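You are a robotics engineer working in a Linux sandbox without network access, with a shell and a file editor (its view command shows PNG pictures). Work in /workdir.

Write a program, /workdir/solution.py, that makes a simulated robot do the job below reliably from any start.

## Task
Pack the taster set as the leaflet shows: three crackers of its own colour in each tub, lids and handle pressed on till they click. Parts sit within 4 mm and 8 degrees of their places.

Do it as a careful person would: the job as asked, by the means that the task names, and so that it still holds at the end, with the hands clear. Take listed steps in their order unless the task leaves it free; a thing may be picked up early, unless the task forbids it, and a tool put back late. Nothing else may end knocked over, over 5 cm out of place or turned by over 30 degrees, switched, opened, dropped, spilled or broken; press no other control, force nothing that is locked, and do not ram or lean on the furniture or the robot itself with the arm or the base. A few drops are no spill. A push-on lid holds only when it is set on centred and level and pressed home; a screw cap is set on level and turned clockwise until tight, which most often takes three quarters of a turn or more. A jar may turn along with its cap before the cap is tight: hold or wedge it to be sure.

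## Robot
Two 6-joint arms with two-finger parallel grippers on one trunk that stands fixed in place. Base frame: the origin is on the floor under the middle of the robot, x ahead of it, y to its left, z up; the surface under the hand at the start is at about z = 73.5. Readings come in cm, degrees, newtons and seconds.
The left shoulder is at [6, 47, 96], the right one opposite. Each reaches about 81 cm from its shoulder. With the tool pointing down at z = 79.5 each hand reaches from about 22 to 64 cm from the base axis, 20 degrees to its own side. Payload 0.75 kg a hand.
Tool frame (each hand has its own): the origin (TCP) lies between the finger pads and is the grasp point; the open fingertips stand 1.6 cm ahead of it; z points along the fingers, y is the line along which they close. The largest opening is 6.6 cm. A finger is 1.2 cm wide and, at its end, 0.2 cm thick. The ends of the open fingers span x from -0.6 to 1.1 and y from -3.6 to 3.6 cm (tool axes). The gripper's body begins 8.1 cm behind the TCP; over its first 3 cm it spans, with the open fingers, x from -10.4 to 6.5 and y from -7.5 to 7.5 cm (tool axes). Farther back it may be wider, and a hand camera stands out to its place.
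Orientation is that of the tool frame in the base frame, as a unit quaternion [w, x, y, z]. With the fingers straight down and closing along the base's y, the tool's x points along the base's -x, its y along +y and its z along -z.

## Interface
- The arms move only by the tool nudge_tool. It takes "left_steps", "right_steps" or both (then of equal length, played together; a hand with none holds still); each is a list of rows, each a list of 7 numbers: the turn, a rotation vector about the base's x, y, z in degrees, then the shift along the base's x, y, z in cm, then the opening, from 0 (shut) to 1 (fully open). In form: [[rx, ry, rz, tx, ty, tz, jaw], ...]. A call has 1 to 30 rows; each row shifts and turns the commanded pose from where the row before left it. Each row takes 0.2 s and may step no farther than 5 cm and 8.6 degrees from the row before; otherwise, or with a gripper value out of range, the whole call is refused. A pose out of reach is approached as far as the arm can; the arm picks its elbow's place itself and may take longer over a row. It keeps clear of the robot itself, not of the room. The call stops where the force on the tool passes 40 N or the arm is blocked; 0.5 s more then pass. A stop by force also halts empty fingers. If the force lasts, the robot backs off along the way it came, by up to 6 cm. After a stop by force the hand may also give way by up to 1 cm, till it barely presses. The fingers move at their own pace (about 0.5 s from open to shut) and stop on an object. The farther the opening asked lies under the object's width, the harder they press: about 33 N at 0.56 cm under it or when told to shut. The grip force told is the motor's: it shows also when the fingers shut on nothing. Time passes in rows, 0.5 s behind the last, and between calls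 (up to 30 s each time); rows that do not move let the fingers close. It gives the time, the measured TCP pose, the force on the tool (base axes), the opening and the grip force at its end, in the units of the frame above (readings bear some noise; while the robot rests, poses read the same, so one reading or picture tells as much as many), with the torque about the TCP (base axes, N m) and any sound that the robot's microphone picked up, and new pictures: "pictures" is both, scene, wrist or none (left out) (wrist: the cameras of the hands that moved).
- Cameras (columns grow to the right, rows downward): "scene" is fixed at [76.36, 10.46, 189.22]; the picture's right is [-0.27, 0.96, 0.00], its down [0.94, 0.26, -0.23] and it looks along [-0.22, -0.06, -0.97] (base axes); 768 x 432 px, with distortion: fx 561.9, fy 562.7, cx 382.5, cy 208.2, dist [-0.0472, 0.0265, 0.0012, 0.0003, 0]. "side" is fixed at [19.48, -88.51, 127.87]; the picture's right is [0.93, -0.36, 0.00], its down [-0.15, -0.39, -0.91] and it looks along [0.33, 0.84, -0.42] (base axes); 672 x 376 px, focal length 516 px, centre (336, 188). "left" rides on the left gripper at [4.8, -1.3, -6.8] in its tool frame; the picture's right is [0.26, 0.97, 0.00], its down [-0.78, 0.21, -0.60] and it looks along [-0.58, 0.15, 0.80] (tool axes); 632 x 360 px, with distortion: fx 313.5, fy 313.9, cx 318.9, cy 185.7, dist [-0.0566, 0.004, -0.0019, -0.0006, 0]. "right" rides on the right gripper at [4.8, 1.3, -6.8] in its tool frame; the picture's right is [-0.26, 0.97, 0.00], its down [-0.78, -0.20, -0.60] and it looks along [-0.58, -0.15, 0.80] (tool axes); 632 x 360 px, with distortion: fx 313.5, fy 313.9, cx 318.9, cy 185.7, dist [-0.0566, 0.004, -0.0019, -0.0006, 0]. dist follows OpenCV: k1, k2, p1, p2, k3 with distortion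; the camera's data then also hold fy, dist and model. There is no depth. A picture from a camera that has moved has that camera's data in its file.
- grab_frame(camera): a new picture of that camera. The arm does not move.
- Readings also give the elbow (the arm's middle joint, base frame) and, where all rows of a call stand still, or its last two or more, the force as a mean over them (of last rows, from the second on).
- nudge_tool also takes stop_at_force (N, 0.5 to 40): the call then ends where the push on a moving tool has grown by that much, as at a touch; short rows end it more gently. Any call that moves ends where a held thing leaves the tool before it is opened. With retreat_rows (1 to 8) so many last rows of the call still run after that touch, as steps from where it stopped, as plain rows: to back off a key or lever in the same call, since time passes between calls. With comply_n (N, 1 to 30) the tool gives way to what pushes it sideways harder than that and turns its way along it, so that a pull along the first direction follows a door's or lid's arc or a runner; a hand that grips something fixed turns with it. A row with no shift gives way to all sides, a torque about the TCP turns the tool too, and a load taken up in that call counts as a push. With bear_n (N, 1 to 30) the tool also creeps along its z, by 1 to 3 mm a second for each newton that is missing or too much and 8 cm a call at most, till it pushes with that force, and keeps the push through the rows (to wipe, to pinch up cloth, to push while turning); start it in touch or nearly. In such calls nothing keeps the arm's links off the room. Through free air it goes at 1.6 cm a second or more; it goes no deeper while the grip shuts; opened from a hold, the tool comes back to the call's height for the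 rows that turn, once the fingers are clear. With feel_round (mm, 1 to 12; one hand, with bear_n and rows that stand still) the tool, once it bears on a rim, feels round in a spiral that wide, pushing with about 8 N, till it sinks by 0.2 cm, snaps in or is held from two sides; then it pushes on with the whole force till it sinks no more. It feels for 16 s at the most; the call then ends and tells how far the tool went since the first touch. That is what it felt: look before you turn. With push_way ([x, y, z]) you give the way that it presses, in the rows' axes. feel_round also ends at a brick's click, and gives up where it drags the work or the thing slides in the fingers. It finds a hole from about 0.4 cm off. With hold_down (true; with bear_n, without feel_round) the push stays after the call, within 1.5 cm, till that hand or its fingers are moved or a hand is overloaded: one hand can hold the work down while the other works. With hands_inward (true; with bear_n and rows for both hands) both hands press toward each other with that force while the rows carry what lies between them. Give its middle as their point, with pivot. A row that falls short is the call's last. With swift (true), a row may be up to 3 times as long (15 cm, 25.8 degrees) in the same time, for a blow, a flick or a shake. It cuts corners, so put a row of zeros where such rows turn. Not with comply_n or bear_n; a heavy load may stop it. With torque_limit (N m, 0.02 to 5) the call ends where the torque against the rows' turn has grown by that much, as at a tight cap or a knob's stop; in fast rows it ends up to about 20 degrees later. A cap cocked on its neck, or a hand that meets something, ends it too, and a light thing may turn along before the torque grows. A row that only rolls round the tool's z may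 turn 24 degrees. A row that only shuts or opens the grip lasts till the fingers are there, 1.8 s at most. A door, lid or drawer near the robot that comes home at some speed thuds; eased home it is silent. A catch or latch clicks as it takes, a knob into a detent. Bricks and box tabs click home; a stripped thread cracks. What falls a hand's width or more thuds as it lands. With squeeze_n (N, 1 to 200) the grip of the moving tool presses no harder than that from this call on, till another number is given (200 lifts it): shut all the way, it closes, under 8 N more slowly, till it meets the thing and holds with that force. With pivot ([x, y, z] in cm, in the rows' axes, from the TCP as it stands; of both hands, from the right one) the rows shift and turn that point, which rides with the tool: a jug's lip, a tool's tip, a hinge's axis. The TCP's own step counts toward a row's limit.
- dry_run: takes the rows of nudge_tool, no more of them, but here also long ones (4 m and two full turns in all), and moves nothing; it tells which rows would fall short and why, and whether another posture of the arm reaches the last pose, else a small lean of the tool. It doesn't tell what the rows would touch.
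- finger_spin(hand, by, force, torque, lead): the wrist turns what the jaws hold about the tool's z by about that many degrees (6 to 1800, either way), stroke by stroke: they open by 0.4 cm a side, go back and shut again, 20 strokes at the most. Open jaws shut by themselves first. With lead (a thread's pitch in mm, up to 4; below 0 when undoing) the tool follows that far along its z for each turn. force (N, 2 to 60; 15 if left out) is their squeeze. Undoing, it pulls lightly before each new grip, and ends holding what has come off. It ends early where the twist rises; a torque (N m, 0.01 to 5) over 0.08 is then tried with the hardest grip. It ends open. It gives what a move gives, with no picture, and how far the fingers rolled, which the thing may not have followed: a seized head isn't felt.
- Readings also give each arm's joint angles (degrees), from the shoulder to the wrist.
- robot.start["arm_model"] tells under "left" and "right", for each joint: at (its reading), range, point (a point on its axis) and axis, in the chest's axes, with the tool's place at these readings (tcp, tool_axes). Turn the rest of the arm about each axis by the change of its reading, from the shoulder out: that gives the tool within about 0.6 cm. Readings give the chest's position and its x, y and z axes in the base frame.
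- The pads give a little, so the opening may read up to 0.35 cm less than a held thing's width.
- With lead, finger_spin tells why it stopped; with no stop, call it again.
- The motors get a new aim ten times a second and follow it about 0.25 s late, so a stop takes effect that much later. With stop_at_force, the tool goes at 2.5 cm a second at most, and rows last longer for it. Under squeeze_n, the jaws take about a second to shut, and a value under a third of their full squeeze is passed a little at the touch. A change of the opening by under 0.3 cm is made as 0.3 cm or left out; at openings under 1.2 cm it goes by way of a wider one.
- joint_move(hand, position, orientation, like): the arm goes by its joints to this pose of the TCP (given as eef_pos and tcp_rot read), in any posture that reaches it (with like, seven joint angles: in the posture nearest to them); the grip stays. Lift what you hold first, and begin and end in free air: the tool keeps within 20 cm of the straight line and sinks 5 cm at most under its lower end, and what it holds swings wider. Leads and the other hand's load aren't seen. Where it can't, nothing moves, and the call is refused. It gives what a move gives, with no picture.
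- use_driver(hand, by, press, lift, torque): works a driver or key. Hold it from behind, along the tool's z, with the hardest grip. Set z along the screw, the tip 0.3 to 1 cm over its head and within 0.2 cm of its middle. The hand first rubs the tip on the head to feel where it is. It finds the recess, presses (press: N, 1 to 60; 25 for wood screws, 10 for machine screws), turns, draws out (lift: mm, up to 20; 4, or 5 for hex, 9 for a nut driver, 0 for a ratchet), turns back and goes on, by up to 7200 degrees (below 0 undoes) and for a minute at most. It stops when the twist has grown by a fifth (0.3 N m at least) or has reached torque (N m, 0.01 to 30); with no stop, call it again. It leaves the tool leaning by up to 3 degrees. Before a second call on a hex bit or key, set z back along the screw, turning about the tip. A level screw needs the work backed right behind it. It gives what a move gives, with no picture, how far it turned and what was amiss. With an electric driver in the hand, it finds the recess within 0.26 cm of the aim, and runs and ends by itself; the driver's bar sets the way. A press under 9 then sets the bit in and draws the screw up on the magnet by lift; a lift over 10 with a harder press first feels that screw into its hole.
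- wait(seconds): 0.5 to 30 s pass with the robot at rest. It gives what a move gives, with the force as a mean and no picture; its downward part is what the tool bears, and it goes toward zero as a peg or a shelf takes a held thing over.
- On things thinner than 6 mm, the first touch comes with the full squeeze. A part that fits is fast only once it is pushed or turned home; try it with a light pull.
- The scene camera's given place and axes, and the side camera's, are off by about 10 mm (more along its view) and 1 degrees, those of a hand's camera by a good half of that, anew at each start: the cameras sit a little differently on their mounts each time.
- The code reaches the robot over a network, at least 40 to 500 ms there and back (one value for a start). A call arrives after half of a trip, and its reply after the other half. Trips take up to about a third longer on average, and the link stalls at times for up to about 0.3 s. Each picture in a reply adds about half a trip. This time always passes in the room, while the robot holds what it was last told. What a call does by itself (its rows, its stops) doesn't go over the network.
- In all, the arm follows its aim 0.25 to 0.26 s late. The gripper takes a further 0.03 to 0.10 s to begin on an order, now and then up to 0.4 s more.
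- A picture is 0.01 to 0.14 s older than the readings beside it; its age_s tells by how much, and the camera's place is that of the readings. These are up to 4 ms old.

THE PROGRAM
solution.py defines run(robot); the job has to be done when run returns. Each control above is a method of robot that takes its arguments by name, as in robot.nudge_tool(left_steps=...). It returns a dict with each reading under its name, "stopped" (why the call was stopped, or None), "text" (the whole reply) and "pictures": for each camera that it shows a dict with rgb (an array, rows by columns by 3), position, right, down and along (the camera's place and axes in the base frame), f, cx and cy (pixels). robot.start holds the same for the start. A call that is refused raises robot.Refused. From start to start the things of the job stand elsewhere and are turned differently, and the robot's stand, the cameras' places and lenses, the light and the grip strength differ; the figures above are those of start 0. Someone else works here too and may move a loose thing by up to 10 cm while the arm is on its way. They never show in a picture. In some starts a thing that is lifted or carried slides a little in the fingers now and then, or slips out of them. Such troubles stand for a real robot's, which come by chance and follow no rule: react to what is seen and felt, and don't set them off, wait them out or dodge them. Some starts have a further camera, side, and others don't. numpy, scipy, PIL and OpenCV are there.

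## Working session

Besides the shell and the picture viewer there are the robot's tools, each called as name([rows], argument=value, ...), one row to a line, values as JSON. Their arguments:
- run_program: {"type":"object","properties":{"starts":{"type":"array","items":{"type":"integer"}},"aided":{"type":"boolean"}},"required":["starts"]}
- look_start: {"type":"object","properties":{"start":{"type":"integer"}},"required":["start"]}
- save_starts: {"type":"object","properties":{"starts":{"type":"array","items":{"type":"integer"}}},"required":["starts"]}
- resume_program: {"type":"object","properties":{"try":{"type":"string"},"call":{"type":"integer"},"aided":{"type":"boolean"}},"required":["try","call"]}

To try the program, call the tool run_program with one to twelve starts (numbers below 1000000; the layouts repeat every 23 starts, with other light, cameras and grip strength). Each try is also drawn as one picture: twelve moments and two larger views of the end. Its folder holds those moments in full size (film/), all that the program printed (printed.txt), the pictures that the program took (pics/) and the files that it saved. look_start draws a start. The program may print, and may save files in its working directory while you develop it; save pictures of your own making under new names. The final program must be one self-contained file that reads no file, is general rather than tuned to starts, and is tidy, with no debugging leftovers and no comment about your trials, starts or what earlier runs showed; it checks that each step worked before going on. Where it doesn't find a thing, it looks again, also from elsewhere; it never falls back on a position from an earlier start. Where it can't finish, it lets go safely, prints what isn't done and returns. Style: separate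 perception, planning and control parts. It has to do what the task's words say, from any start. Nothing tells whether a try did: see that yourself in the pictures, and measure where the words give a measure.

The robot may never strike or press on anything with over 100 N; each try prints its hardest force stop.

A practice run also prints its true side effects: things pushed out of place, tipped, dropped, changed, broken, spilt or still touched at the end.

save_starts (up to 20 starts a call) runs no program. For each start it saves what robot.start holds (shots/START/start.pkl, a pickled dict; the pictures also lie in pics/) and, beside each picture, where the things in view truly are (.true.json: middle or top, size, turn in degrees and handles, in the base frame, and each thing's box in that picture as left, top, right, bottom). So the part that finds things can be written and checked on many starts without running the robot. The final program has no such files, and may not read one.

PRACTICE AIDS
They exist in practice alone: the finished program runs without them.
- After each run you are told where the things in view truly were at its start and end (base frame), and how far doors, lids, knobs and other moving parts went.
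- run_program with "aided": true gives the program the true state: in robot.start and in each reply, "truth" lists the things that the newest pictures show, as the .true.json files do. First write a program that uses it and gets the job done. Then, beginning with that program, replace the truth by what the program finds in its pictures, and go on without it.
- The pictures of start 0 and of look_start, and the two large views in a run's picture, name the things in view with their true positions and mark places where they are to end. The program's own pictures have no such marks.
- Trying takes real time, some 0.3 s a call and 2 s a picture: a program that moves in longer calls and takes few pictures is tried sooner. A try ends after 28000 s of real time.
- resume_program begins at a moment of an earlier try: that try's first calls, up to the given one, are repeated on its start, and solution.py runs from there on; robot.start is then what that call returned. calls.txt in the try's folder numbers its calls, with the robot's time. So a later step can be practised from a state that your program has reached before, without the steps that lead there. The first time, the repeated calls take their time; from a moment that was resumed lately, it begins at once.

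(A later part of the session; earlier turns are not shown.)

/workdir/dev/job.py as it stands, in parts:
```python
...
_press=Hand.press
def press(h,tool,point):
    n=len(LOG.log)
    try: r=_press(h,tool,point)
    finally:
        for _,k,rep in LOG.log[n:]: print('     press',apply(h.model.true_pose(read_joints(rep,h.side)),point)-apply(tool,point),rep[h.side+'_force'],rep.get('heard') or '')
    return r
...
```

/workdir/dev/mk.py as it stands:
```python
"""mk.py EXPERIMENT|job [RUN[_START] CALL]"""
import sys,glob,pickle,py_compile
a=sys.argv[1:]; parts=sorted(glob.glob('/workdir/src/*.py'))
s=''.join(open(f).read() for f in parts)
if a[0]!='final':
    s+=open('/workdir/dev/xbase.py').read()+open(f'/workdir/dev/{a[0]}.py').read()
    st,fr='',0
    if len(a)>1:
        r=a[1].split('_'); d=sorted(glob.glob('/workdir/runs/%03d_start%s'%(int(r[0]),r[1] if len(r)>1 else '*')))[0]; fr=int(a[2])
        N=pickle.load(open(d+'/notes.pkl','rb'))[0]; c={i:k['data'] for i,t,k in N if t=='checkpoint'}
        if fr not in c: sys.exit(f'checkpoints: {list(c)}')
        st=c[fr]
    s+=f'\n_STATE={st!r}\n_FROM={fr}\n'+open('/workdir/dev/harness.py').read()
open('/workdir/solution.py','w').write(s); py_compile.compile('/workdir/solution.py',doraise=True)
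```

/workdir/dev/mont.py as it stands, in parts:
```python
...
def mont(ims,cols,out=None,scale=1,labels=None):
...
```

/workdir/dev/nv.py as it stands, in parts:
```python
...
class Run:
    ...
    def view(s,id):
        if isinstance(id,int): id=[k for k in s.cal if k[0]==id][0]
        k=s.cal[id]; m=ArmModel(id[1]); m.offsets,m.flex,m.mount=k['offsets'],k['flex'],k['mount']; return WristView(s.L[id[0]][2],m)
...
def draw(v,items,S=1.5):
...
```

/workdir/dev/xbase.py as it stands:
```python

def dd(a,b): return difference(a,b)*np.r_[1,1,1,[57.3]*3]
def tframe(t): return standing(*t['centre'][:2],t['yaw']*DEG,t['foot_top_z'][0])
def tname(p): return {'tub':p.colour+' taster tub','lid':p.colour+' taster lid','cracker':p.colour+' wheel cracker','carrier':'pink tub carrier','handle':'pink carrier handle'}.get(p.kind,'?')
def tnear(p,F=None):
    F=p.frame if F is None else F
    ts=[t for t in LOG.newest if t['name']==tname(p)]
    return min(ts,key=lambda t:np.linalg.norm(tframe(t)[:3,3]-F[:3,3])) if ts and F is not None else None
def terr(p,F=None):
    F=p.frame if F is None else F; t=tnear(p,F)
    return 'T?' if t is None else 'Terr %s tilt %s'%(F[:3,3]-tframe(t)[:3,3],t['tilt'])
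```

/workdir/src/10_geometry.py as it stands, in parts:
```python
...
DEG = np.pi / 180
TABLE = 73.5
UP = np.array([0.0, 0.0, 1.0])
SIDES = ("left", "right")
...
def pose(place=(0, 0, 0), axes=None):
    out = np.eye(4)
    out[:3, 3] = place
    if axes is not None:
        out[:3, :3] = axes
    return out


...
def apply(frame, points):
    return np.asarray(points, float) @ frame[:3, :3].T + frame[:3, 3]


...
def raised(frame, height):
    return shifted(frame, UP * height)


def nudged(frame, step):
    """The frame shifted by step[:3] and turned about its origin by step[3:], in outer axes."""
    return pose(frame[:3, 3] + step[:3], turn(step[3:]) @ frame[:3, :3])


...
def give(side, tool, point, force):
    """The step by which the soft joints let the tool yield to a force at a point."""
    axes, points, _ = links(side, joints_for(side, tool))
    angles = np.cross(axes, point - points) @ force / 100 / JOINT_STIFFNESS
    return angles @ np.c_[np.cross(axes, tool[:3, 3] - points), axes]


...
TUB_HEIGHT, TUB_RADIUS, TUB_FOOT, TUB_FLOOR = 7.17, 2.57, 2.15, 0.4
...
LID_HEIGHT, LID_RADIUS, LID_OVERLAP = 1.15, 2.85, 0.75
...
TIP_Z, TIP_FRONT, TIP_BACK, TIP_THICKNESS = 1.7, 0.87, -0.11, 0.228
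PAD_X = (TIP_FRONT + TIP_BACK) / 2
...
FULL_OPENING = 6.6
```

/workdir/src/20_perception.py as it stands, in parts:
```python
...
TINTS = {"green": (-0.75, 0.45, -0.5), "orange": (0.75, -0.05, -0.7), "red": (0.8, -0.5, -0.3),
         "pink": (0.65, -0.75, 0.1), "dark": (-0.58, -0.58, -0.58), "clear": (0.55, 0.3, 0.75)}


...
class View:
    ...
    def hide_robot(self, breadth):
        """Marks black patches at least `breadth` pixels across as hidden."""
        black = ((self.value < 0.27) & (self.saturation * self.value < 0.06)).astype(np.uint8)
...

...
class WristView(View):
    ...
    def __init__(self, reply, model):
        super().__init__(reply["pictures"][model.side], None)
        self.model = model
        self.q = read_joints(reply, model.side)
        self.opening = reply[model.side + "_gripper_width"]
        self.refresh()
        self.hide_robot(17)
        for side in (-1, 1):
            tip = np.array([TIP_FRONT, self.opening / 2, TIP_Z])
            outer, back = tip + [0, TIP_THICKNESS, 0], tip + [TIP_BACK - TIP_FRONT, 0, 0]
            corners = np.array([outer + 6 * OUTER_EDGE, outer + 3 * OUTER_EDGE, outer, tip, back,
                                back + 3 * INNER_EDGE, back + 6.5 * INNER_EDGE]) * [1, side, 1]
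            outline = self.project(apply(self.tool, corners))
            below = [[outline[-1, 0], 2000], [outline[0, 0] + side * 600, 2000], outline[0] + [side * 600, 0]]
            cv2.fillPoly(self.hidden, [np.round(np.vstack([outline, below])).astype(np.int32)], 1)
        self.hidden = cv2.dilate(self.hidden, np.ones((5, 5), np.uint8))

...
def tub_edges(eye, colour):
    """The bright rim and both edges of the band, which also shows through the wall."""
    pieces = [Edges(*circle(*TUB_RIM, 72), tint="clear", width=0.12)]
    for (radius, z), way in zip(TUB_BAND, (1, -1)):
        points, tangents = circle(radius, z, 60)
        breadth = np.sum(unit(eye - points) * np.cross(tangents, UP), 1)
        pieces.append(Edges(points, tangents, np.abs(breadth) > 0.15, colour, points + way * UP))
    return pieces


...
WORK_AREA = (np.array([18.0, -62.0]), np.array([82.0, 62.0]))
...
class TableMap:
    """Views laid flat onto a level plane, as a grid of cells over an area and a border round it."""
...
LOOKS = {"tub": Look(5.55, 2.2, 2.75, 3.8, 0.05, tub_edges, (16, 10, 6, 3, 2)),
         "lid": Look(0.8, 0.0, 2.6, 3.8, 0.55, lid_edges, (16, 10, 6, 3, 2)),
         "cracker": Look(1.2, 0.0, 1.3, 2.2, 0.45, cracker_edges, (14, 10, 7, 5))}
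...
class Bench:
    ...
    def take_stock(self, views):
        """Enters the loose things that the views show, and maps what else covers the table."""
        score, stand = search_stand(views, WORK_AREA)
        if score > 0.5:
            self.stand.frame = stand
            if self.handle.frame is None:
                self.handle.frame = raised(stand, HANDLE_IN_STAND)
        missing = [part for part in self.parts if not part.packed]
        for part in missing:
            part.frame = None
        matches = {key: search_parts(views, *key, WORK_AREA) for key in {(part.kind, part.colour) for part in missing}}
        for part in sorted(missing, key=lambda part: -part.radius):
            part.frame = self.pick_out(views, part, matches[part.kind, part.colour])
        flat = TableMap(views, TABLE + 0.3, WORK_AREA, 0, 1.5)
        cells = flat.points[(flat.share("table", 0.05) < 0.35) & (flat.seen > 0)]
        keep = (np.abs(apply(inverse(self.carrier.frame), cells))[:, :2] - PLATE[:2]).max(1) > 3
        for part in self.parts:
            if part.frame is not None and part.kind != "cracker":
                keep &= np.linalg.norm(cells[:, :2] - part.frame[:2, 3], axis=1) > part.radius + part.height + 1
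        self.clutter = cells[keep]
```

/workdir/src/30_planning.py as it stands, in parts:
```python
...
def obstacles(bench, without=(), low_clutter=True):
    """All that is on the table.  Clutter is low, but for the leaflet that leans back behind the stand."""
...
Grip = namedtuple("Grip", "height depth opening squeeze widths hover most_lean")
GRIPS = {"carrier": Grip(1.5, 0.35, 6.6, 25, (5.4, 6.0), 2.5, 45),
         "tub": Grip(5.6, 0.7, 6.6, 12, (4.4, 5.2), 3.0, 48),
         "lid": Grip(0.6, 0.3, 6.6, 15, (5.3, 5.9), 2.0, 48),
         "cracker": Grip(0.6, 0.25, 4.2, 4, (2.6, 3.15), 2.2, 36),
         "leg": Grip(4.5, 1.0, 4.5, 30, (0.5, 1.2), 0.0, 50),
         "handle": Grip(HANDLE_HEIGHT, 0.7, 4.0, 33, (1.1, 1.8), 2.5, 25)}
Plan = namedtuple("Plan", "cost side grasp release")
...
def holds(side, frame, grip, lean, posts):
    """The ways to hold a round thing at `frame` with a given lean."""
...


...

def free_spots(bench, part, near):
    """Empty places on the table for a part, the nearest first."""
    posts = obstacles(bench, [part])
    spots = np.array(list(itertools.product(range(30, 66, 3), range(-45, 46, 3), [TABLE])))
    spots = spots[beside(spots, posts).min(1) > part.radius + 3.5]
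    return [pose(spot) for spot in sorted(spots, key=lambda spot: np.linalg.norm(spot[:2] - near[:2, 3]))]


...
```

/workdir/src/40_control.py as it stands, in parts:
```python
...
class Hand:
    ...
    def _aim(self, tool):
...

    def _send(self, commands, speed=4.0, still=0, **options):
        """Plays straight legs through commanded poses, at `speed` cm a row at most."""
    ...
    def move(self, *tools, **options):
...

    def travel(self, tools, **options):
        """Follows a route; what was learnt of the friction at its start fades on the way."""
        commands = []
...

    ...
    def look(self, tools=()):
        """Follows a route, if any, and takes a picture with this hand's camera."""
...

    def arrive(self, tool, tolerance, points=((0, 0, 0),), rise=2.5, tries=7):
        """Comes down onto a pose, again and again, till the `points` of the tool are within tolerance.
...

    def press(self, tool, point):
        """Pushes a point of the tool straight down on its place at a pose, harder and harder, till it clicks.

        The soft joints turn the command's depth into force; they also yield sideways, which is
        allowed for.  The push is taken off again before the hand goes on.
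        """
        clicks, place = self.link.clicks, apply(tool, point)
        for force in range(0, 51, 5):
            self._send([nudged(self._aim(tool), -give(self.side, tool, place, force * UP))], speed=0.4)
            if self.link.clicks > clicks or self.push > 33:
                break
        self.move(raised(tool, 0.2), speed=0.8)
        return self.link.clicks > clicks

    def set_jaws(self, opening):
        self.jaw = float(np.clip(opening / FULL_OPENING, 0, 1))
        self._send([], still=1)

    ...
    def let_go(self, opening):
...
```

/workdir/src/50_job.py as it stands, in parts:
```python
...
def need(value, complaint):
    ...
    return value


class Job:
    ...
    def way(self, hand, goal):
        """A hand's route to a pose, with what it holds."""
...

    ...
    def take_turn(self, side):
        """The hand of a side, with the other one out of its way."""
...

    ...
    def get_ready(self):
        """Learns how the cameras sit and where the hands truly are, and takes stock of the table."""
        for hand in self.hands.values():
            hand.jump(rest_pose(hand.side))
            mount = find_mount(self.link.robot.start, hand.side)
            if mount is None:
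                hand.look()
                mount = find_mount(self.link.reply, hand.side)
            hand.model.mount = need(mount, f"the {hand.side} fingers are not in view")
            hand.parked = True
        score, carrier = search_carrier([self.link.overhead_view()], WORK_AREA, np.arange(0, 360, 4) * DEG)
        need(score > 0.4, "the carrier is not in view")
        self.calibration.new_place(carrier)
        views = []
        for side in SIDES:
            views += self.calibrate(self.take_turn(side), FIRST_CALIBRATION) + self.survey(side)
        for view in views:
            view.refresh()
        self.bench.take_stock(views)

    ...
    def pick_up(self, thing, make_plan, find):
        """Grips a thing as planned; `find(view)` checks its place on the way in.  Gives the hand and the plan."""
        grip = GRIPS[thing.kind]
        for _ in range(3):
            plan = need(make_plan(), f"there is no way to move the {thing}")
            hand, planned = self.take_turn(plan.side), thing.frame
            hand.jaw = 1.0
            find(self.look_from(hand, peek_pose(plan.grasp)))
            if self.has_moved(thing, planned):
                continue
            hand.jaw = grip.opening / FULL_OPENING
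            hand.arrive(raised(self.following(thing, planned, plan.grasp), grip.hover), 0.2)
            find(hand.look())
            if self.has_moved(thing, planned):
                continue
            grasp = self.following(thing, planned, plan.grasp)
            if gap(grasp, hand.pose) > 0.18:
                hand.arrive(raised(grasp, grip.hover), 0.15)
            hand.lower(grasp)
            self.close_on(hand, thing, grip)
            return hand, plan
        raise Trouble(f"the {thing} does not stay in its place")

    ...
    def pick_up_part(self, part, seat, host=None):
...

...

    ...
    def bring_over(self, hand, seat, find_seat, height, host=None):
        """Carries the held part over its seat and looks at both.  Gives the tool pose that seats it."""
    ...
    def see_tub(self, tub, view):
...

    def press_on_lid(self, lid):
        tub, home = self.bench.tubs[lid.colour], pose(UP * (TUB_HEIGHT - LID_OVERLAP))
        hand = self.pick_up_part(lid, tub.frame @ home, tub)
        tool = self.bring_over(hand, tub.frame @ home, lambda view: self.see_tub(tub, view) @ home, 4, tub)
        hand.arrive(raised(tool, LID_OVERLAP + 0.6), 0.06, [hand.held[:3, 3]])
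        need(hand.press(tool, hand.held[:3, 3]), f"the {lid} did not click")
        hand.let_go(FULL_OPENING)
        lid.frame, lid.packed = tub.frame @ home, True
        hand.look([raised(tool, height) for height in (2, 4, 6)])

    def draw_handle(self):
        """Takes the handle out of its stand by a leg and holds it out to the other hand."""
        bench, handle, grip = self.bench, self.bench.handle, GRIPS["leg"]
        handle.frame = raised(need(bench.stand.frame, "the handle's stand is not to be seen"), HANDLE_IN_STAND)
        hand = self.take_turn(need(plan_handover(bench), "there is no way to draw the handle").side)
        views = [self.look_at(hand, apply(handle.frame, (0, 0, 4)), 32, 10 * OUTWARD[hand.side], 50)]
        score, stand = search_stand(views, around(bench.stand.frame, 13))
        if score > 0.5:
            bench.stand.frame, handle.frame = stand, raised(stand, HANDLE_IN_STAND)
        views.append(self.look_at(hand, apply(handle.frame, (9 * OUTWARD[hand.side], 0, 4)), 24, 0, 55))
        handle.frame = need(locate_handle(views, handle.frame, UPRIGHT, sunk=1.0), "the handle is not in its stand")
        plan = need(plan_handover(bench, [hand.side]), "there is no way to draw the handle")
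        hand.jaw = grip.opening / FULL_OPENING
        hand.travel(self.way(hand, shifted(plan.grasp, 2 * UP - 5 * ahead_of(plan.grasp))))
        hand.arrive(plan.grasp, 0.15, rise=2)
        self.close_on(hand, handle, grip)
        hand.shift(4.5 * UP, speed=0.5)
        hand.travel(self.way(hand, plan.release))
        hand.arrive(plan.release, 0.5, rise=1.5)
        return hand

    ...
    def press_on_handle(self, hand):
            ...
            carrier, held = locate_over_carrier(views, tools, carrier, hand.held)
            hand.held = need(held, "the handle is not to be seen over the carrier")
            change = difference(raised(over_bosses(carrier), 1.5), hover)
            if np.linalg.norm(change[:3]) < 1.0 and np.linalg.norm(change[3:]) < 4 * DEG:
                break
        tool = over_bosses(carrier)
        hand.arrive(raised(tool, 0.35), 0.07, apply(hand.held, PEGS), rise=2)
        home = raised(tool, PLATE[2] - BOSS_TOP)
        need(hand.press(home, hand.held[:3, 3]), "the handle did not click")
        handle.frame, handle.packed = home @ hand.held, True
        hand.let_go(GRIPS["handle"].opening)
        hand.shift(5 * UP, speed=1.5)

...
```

View /workdir/runs/020_start1/film.png

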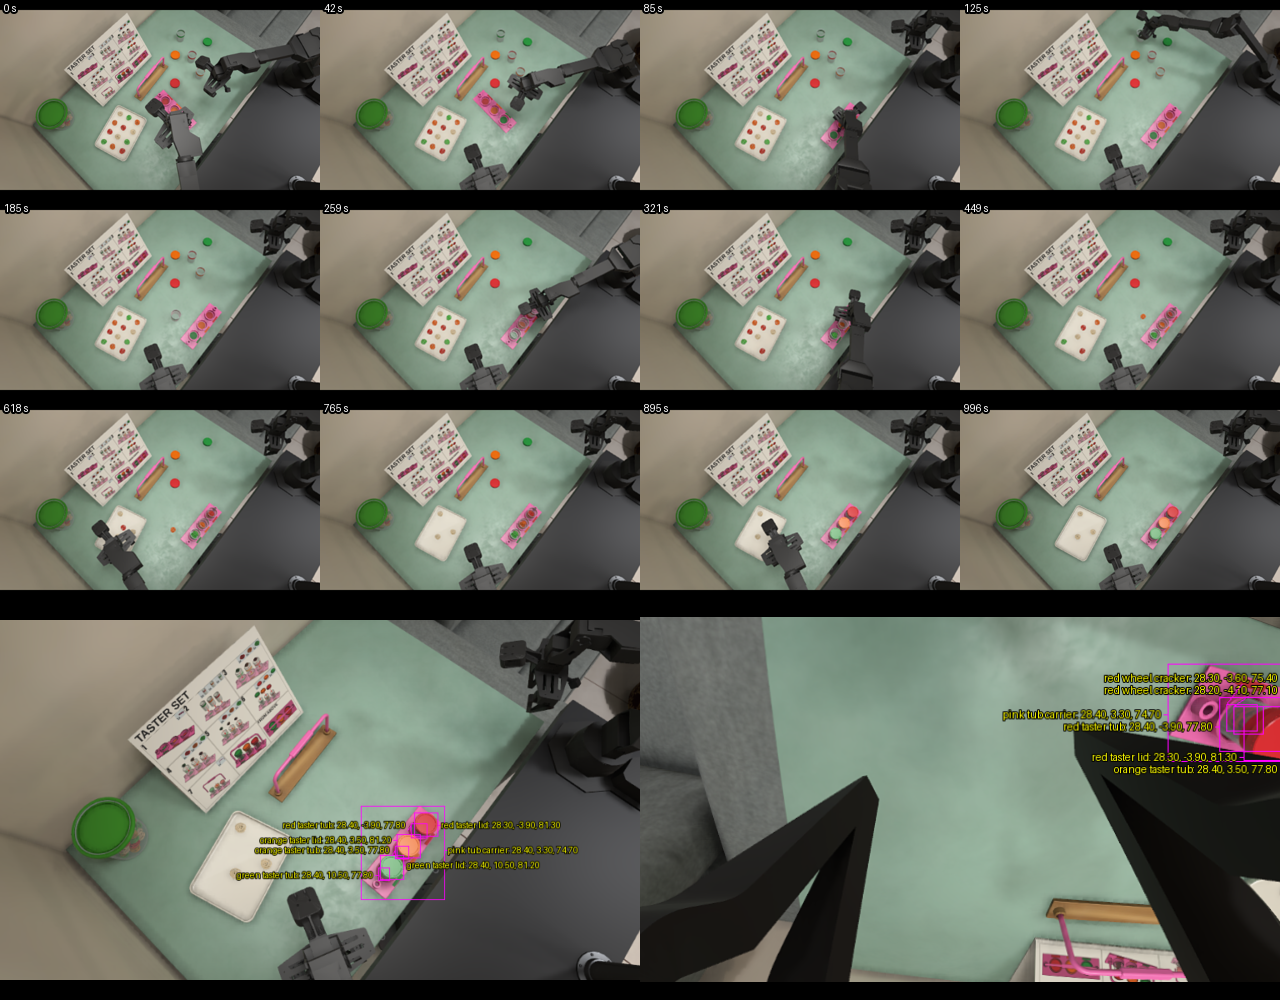

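```bash
cd /workdir; cat > dev/sv.py <<'E'
"""sv.py RUN out cols ids...: overlays of what was fitted in these calls"""
from nv import *
R=Run(sys.argv[1]); ims=[]; lab=[]; S=float(sys.argv[4])
for i in map(int,sys.argv[5:]):
    v=R.view(i); items=[]
    for j,t,k in R.N:
        if k.get('id')==v_id(v,i) if 0 else (k.get('id') or (None,))[0]==i or any(x[0]==i for x in k.get('ids',[])):
            F=k.get('found'); F=k.get('last') if F is None else F
            if t in('again','seated','held'):
                items.append(((v.tool@F if t=='held' else F),partial(LOOKS[k['part'][0]].edges,colour=k['part'][1])))
            if t=='carrier': items.append((F,partial(carrier_edges,filled=k['filled'])))
            if t=='handle' and abs(F[2,3]-TABLE)<30 and F[2,3]>70: items.append((F,handle_edges))
    ims.append(draw(v,items,S)); lab.append(i)
mont(ims,int(sys.argv[3]),sys.argv[2],1,lab)
E
cd dev; python sv.py 20 /tmp/m.png 2 1.4 190 270 297 363 413 436; grep -n "grip(" x7.py x8.py x9.py x10.py x11.py
```

```text
x7.py:26:        h.move(*go(h,raised(T,3),obstacles())); h.set_jaws(4.4); print('arrive',h.arrive(raised(T,2),.15)); h.shift((0,0,-2),speed=1); h.grip(sq); st(h,'grip')
x7.py:34:    T=shifted(T,f.frame[:3,3]-t[:3,3]); print('arrive',h.arrive(raised(T,2),.15)); h.shift((0,0,-2),speed=1); print(dd(h.pose,T)); h.grip(15); st(h,'grip')
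x8.py:33:        h.move(*go(h,raised(T,3),obstacles())); h.set_jaws(3.4); print('arrive',h.arrive(raised(T,2),.1)); h.shift((0,0,-2),speed=1); print(dd(h.pose,T)); h.grip(sq); st(h,'grip')
x9.py:26:    L.grip(30); st(L,'grip'); held=inverse(L.pose)@H; L.look()
x10.py:21:    R.grip(33); st(R,'grip'); print(dd(R.pose,G)); held=inverse(R.pose)@H
```

View /tmp/m.png

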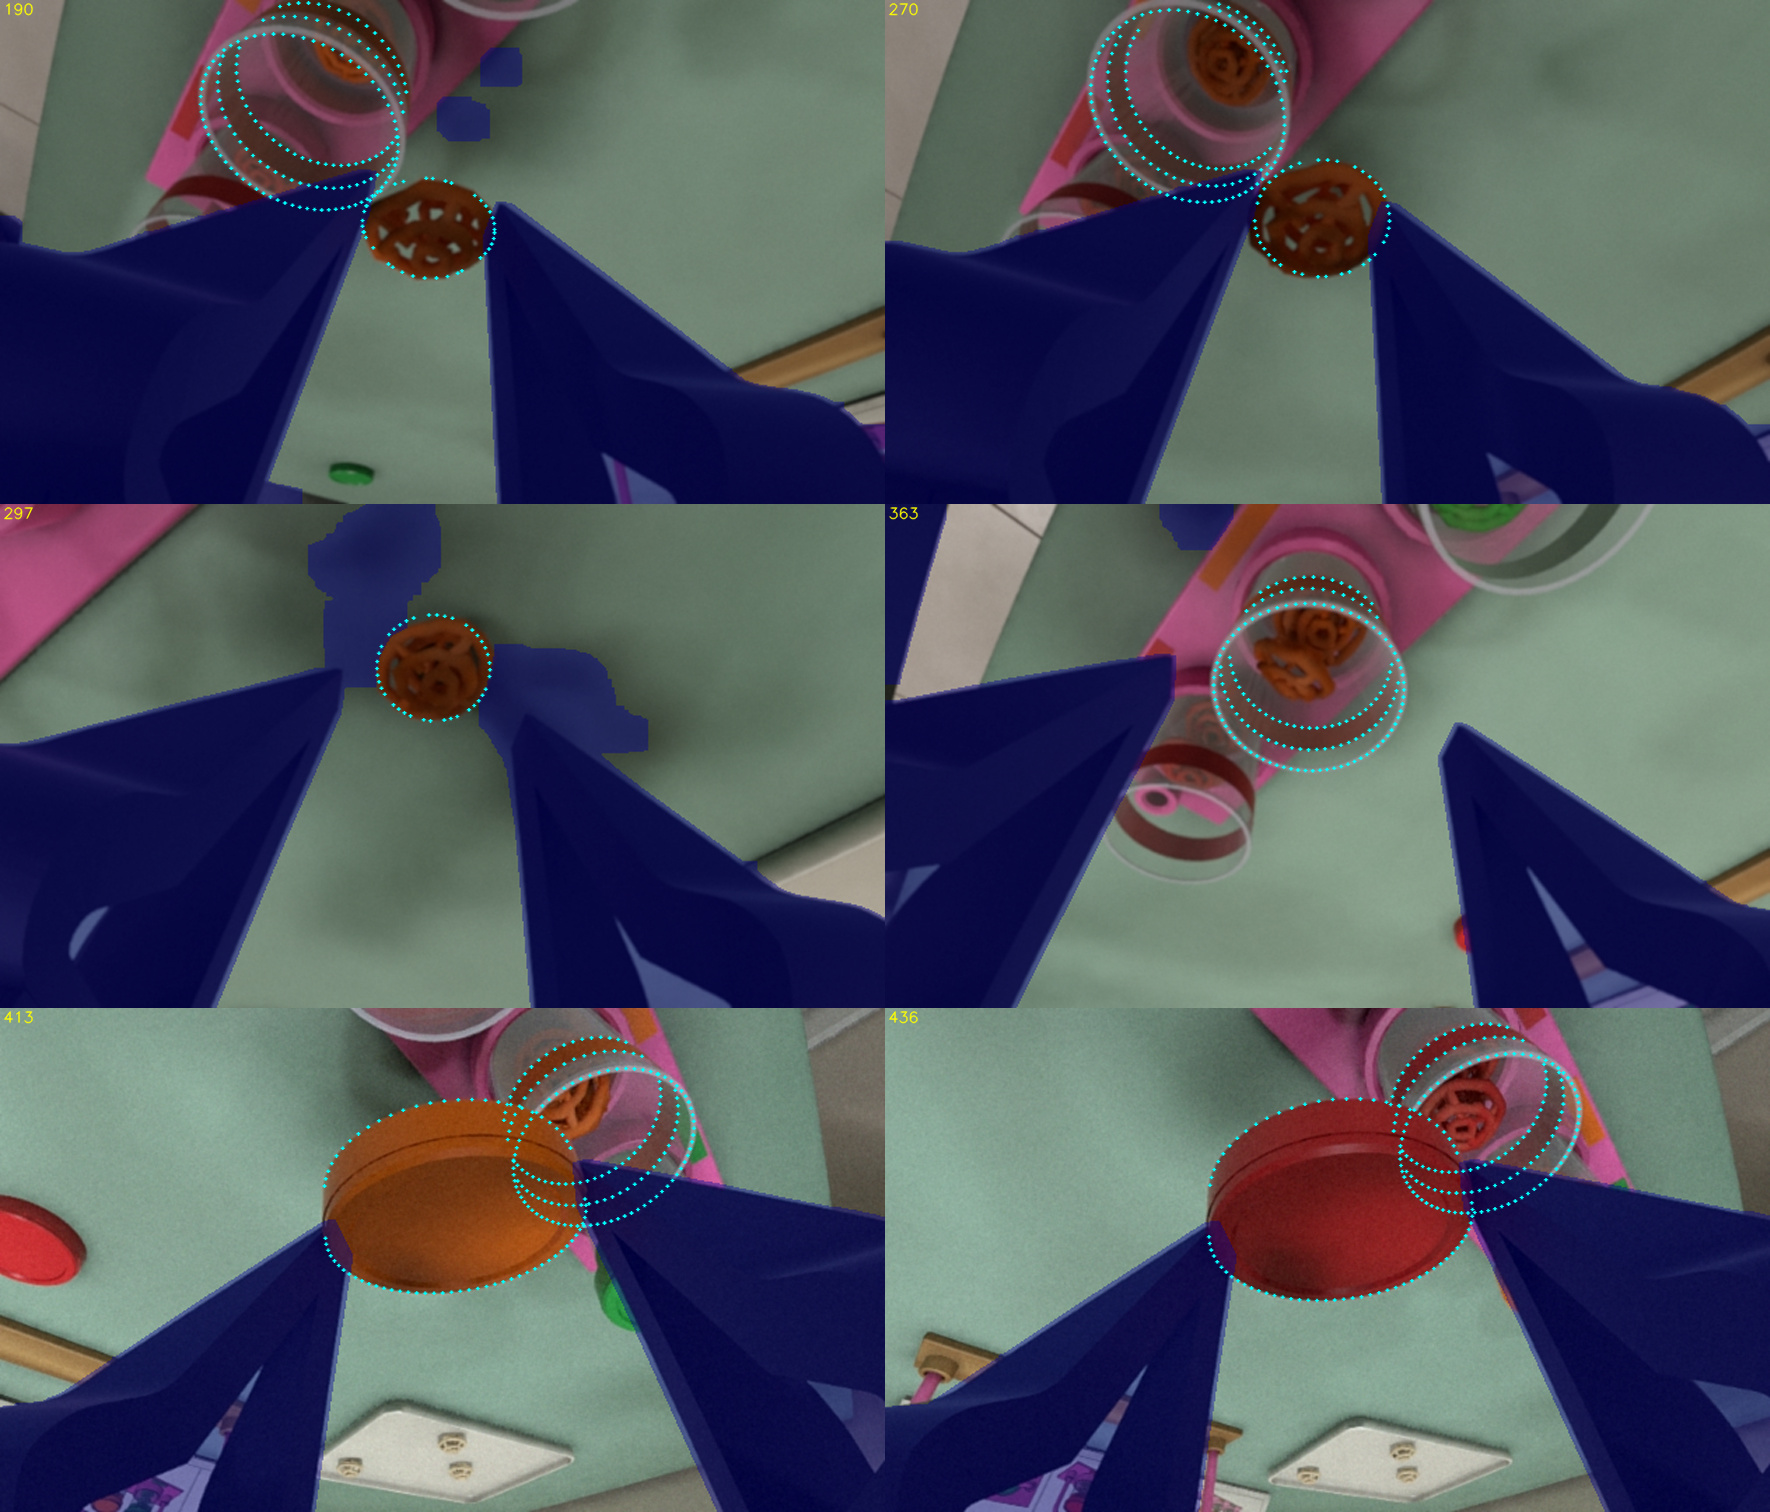

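```bash
cd /workdir; cat > dev/ed.py <<'E'
def sub(f,a,b):
    f={'g':'10_geometry','p':'20_perception','l':'30_planning','c':'40_control','j':'50_job'}.get(f,f); f=f if '/' in f else f'/workdir/src/{f}.py'
    s=open(f).read(); assert s.count(a)==1,(f,a,s.count(a)); open(f,'w').write(s.replace(a,b))
def between(f,a,b,new):
    """replace from the start of a up to (not including) b"""
    f={'g':'10_geometry','p':'20_perception','l':'30_planning','c':'40_control','j':'50_job'}.get(f,f); f=f if '/' in f else f'/workdir/src/{f}.py'
    s=open(f).read(); assert s.count(a)==1,(f,a,s.count(a)); i=s.index(a); j=s.index(b,i+1) if b else len(s); open(f,'w').write(s[:i]+new+s[j:])
E
python - <<'E'
import sys; sys.path.insert(0,'dev')
from ed import *
sub('p','        self.hide_robot(17)\n','')
sub('p','''        flat = TableMap(views, TABLE + 0.3, WORK_AREA, 0, 1.5)''','''        for view in views:
            view.hide_robot(17)
        flat = TableMap(views, TABLE + 0.3, WORK_AREA, 0, 1.5)''')
sub('p','''"clear": (0.55, 0.3, 0.75)}
''','''"clear": (0.55, 0.3, 0.75),
         "green band": (-0.77, 0.1, -0.63), "orange band": (0.2, -0.4, -0.89), "red band": (0.25, -0.77, -0.58)}
''')
sub('p','np.abs(breadth) > 0.15, colour, points + way * UP','np.abs(breadth) > 0.15, colour + " band", points + way * UP')
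between('c','    def press(self','    def set_jaws','''    def press(self, tool, point, forces):
        """Pushes a point of the tool straight down on its place at a pose, harder and harder, till it clicks.

        The soft joints turn the command's depth into force; they also yield sideways, which is
        allowed for.  It ends early if the point sinks past its place.  The push is taken off at the end.
        """
        clicks, place = self.link.clicks, apply(tool, point)
        for force in forces:
            self._send([nudged(self._aim(tool), -give(self.side, tool, place, force * UP))], speed=0.4)
            above = apply(self.pose, point)[2] - place[2]
            if self.link.clicks > clicks or self.push > 34 or above < -0.5:
                break
        self.move(raised(tool, max(above, 0) + 0.2), speed=0.8)
        return above

''')
between('j','    def press_on_lid','    def draw_handle','''    def press_home(self, thing, top):
        """Presses on a thing's top with shut fingers till it clicks."""
        clicks, fingertips = self.link.clicks, (PAD_X, 0, TIP_Z)
        plan = need(plan_press(self.bench, thing, top), f"there is no way to press on the {thing}")
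        hand = self.take_turn(plan.side)
        hand.jaw = 0.0
        hand.travel(self.way(hand, raised(plan.grasp, 3)))
        hand.arrive(raised(plan.grasp, 0.7), 0.15, [fingertips])
        hand.press(plan.grasp, fingertips, range(6, 55, 6))
        hand.move(raised(plan.grasp, 4), speed=2)
        hand.jaw = 1.0
        need(self.link.clicks > clicks, f"the {thing} did not click")
        return hand

    def press_on_lid(self, lid):
        tub, home = self.bench.tubs[lid.colour], pose(UP * (TUB_HEIGHT - LID_OVERLAP))
        hand = self.pick_up_part(lid, tub.frame @ home, tub)
        tool = self.bring_over(hand, tub.frame @ home, lambda view: self.see_tub(tub, view) @ home, 4, tub)
        hand.arrive(raised(tool, LID_OVERLAP + 0.6), 0.06, [hand.held[:3, 3]])
        clicks = self.link.clicks
        need(hand.press(tool, hand.held[:3, 3], [3]) < 0.45, f"the {lid} does not go onto its tub")
        hand.let_go(FULL_OPENING)
        lid.frame = tub.frame @ home
        hand.look([raised(tool, height) for height in (2, 4, 6)])
        if self.link.clicks == clicks:
            self.press_home(lid, apply(lid.frame, UP * LID_HEIGHT))
        lid.packed = True

''')
sub('j','''        need(hand.press(home, hand.held[:3, 3]), "the handle did not click")
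''','''        clicks = self.link.clicks
        hand.press(home, hand.held[:3, 3], range(0, 51, 5))
        need(self.link.clicks > clicks, "the handle did not click")
''')
sub('j','''        grip = GRIPS[thing.kind]
        for _ in range(3):''','''        grip = GRIPS[thing.kind]
        for _ in range(6):''')
sub('l','''def free_spots(''','''def plan_press(bench, thing, top, sides=SIDES):
    """The hand and the pose with which shut fingertips best press on a point on top of a thing."""
    posts = obstacles(bench, [thing, bench.tubs.get(thing.colour)], low_clutter=False)
    plans = [Plan(cost + (lean / (10 * DEG)) ** 2, side, tool, tool)
             for side, lean in itertools.product(sides, np.arange(0, 25, 4) * DEG)
             for cost, tool in holds(side, pose(top - UP * GRIPS["press"].height), GRIPS["press"], lean, posts)]
    return min(plans, key=first, default=None)


def free_spots(''')
sub('l','''         "leg": Grip''','''         "press": Grip(1.0, 0.0, 0.0, 0, (0, 0), 0.7, 24),
         "leg": Grip''')
sub('/workdir/dev/job.py','def press(h,tool,point):','def press(h,tool,point,forces):')
sub('/workdir/dev/job.py','_press(h,tool,point)','_press(h,tool,point,forces)')
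E
python dev/mk.py job 20 426
```

```text
(no output)
```

resume_program(try="020_start1", call=426, aided=true)

```text
start 1: the program ran to its end; ended at 968 s after 67 calls; force stops 0; side effects: none; picture: runs/021_start1/film.png
truly, at the start (base frame, cm): pink tub carrier middle [44.7, 6.6, 74.7], turned -6.0 degrees; green taster tub middle [71.8, -32.3, 77.1], turned -70.0 degrees; green wheel cracker middle [52.6, 35.9, 74.7], turned -120.0 degrees; green wheel cracker middle [60.8, 25.9, 74.7], turned 152.0 degrees; green wheel cracker middle [61.9, 43.7, 74.7], turned -76.0 degrees; orange taster tub middle [47.3, -19.3, 77.1], turned 60.0 degrees; orange wheel cracker middle [55.6, 24.8, 74.7], turned -84.0 degrees; orange wheel cracker middle [56.7, 42.5, 74.7], turned 98.0 degrees; orange wheel cracker middle [64.7, 32.9, 74.7], turned 82.0 degrees; red taster tub middle [57.4, -24.8, 77.1], turned 146.0 degrees; red wheel cracker middle [51.3, 40.8, 74.7], turned 96.0 degrees; red wheel cracker middle [59.3, 31.7, 74.7], turned -2.0 degrees; red wheel cracker middle [63.2, 38.0, 74.7], turned -175.0 degrees; green taster lid middle [57.3, -41.8, 74.1], turned -29.0 degrees; orange taster lid middle [66.6, -21.1, 74.1], turned -121.0 degrees; red taster lid middle [54.9, -6.4, 74.1], turned 90.0 degrees
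truly, at the end (base frame, cm): pink tub carrier middle [28.4, 3.3, 74.7], turned -90.0 degrees; green taster tub middle [28.4, 10.4, 77.8], turned -32.0 degrees; green wheel cracker middle [28.4, 11.0, 77.1], turned 119.0 degrees; orange taster tub middle [28.3, 3.4, 77.8], turned 92.0 degrees; orange wheel cracker middle [28.4, 3.3, 75.4], turned 40.0 degrees; red taster tub middle [28.3, -3.9, 77.8], turned -175.0 degrees; red wheel cracker middle [28.0, -4.3, 77.1], turned 28.0 degrees; red wheel cracker middle [28.3, -3.4, 75.4], turned 143.0 degrees; green taster lid middle [28.4, 10.4, 81.2], turned 33.0 degrees; orange taster lid middle [28.3, 3.4, 81.2], turned -79.0 degrees; red taster lid middle [28.3, -3.9, 81.2], turned 112.0 degrees; pink carrier handle middle [28.4, 3.3, 80.2], turned -90.0 degrees; white wheel cracker middle [53.8, 30.0, 74.7], turned 58.0 degrees; white wheel cracker middle [58.2, 37.1, 74.7], turned 79.0 degrees; cracker dish middle [58.6, 34.2, 74.2], turned -76.0 degrees
24] tilt 0
[434]   grip 5.68 12.8 at [-0.02 -0.02 -0.   -0.06  0.03  0.08]
[435]   held [-0.06 -0.01  0.05  0.24 -0.92 -0.1 ] (55 0.92) Terr [-0.07 -0.3   0.94] tilt 13
[435]   seated red tub [-0.15  0.11  0.02 -0.26 -0.16 -0.  ] True (101 0.99) Terr [ 0.03 -0.13  0.02] tilt 0
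[438]   arrive 2 [ 0.01 -0.03 -0.08] [-0.23  0.24 -0.3 ]
[440]      press [ 0.01 -0.02  0.13] [-0.3, -0.3, 10.0] 
[440]      press [-0.03 -0.06  0.12] [0.0, -0.5, 4.0] 
[440]   let go red lid [28.38 -3.96 80.76] F [0.0, -0.5, 4.0] w 5.68
[448]      press [-0.11 -0.28  0.14] [1.9, 1.0, 11.3] 
[448]      press [-0.11 -0.27  0.13] [1.6, 2.0, 14.9] 
[448]      press [-0.11 -0.29  0.02] [-0.2, -1.2, 19.2] snap
[448]      press [-0.17 -0.41  0.07] [-3.6, -7.6, 1.1] 
[449]   IN [('rtu', [-0.0, -0.1, 4.3], 0), ('rcr', [0.3, -0.3, 3.6], 0), ('rcr', [-0.5, 0.4, 5.2], 13), ('rcr', [-0.6, 0.0, 1.9], 0), ('rli', [-0.0, -0.1, 7.7], 0)]
[449] CHECKPOINT pink handle
[449]   plan left cost 0.6 lean 40 az 6>-9
[452]   handle True [ 0.08  0.16  0.01 -0.    0.   -0.66] (292 0.90) T?
[452]   plan left cost 0.6 lean 40 az 5>-9
[457]   grip 0.86 32.9 at [ 0.01 -0.03 -0.06 -0.02 -0.01 -0.14]
[462]   handle True [-0.08 -0.05 -0.07 -0.08 -0.8  -0.45] (175 0.87) T?
[467]   grip 1.48 33.0 at [-0.02 -0.02 -0.   -0.06  0.03  0.08]
[467]   let go pink handle [ 42.02 -15.9   77.27] F [-2.8, 1.8, -0.7] w 0.86
[476]   handle True [-0.07 -0.1  -0.09  0.18 -0.14  0.12] (319 0.68) T?
[480]   arrive 4 [-0.03 -0.02  0.14 -0.02 -0.02  0.06] [-0.21  0.07 -0.04]
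[487]      press [-0.01 -0.06  0.28] [1.4, 2.6, 6.1] 
[487]      press [-0.04  0.09  0.23] [3.7, 4.9, 11.3] 
[487]      press [-0.04  0.08  0.22] [2.4, 5.4, 16.0] 
[487]      press [-0.09  0.03  0.22] [-2.3, -3.8, 17.3] 
[487]      press [-0.1   0.01  0.19] [1.5, 0.4, 24.3] 
[487]      press [-0.09 -0.01  0.12] [1.3, 3.6, 25.4] snap
[487]      press [-0.11 -0.03  0.12] [1.8, 3.7, 2.0] 
[487]   let go pink handle [28.47  3.16 74.25] F [1.8, 3.7, 2.0] w 1.48
[489]   IN []
[489] PACKED
[492]   IN [('gtu', [0.1, 0.0, 4.3], 0), ('gcr', [0.5, -0.4, 1.9], 180), ('gcr', [-0.5, 0.0, 3.6], 177), ('gcr', [0.9, 0.0, 5.0], 47), ('otu', [-0.1, -0.1, 4.3], 0), ('ocr', [-0.7, 0.1, 3.6], 0), ('ocr', [0.0, 0.0, 1.9], 0), ('ocr', [0.8, -0.1, 5.0], 50), ('rtu', [-0.0, -0.1, 4.3], 0), ('rcr', [0.4, -0.4, 3.6], 0), ('rcr', [-0.4, 0.3, 5.2], 13), ('rcr', [-0.5, -0.1, 1.9], 0), ('gli', [0.1, 0.0, 7.7], 0), ('oli', [-0.1, -0.1, 7.7], 0), ('rli', [-0.0, -0.1, 7.7], 0)]
[493] real s 167 cpu 3
```

```bash
cd /workdir; python dev/mk.py job
```

```text
(no output)
```

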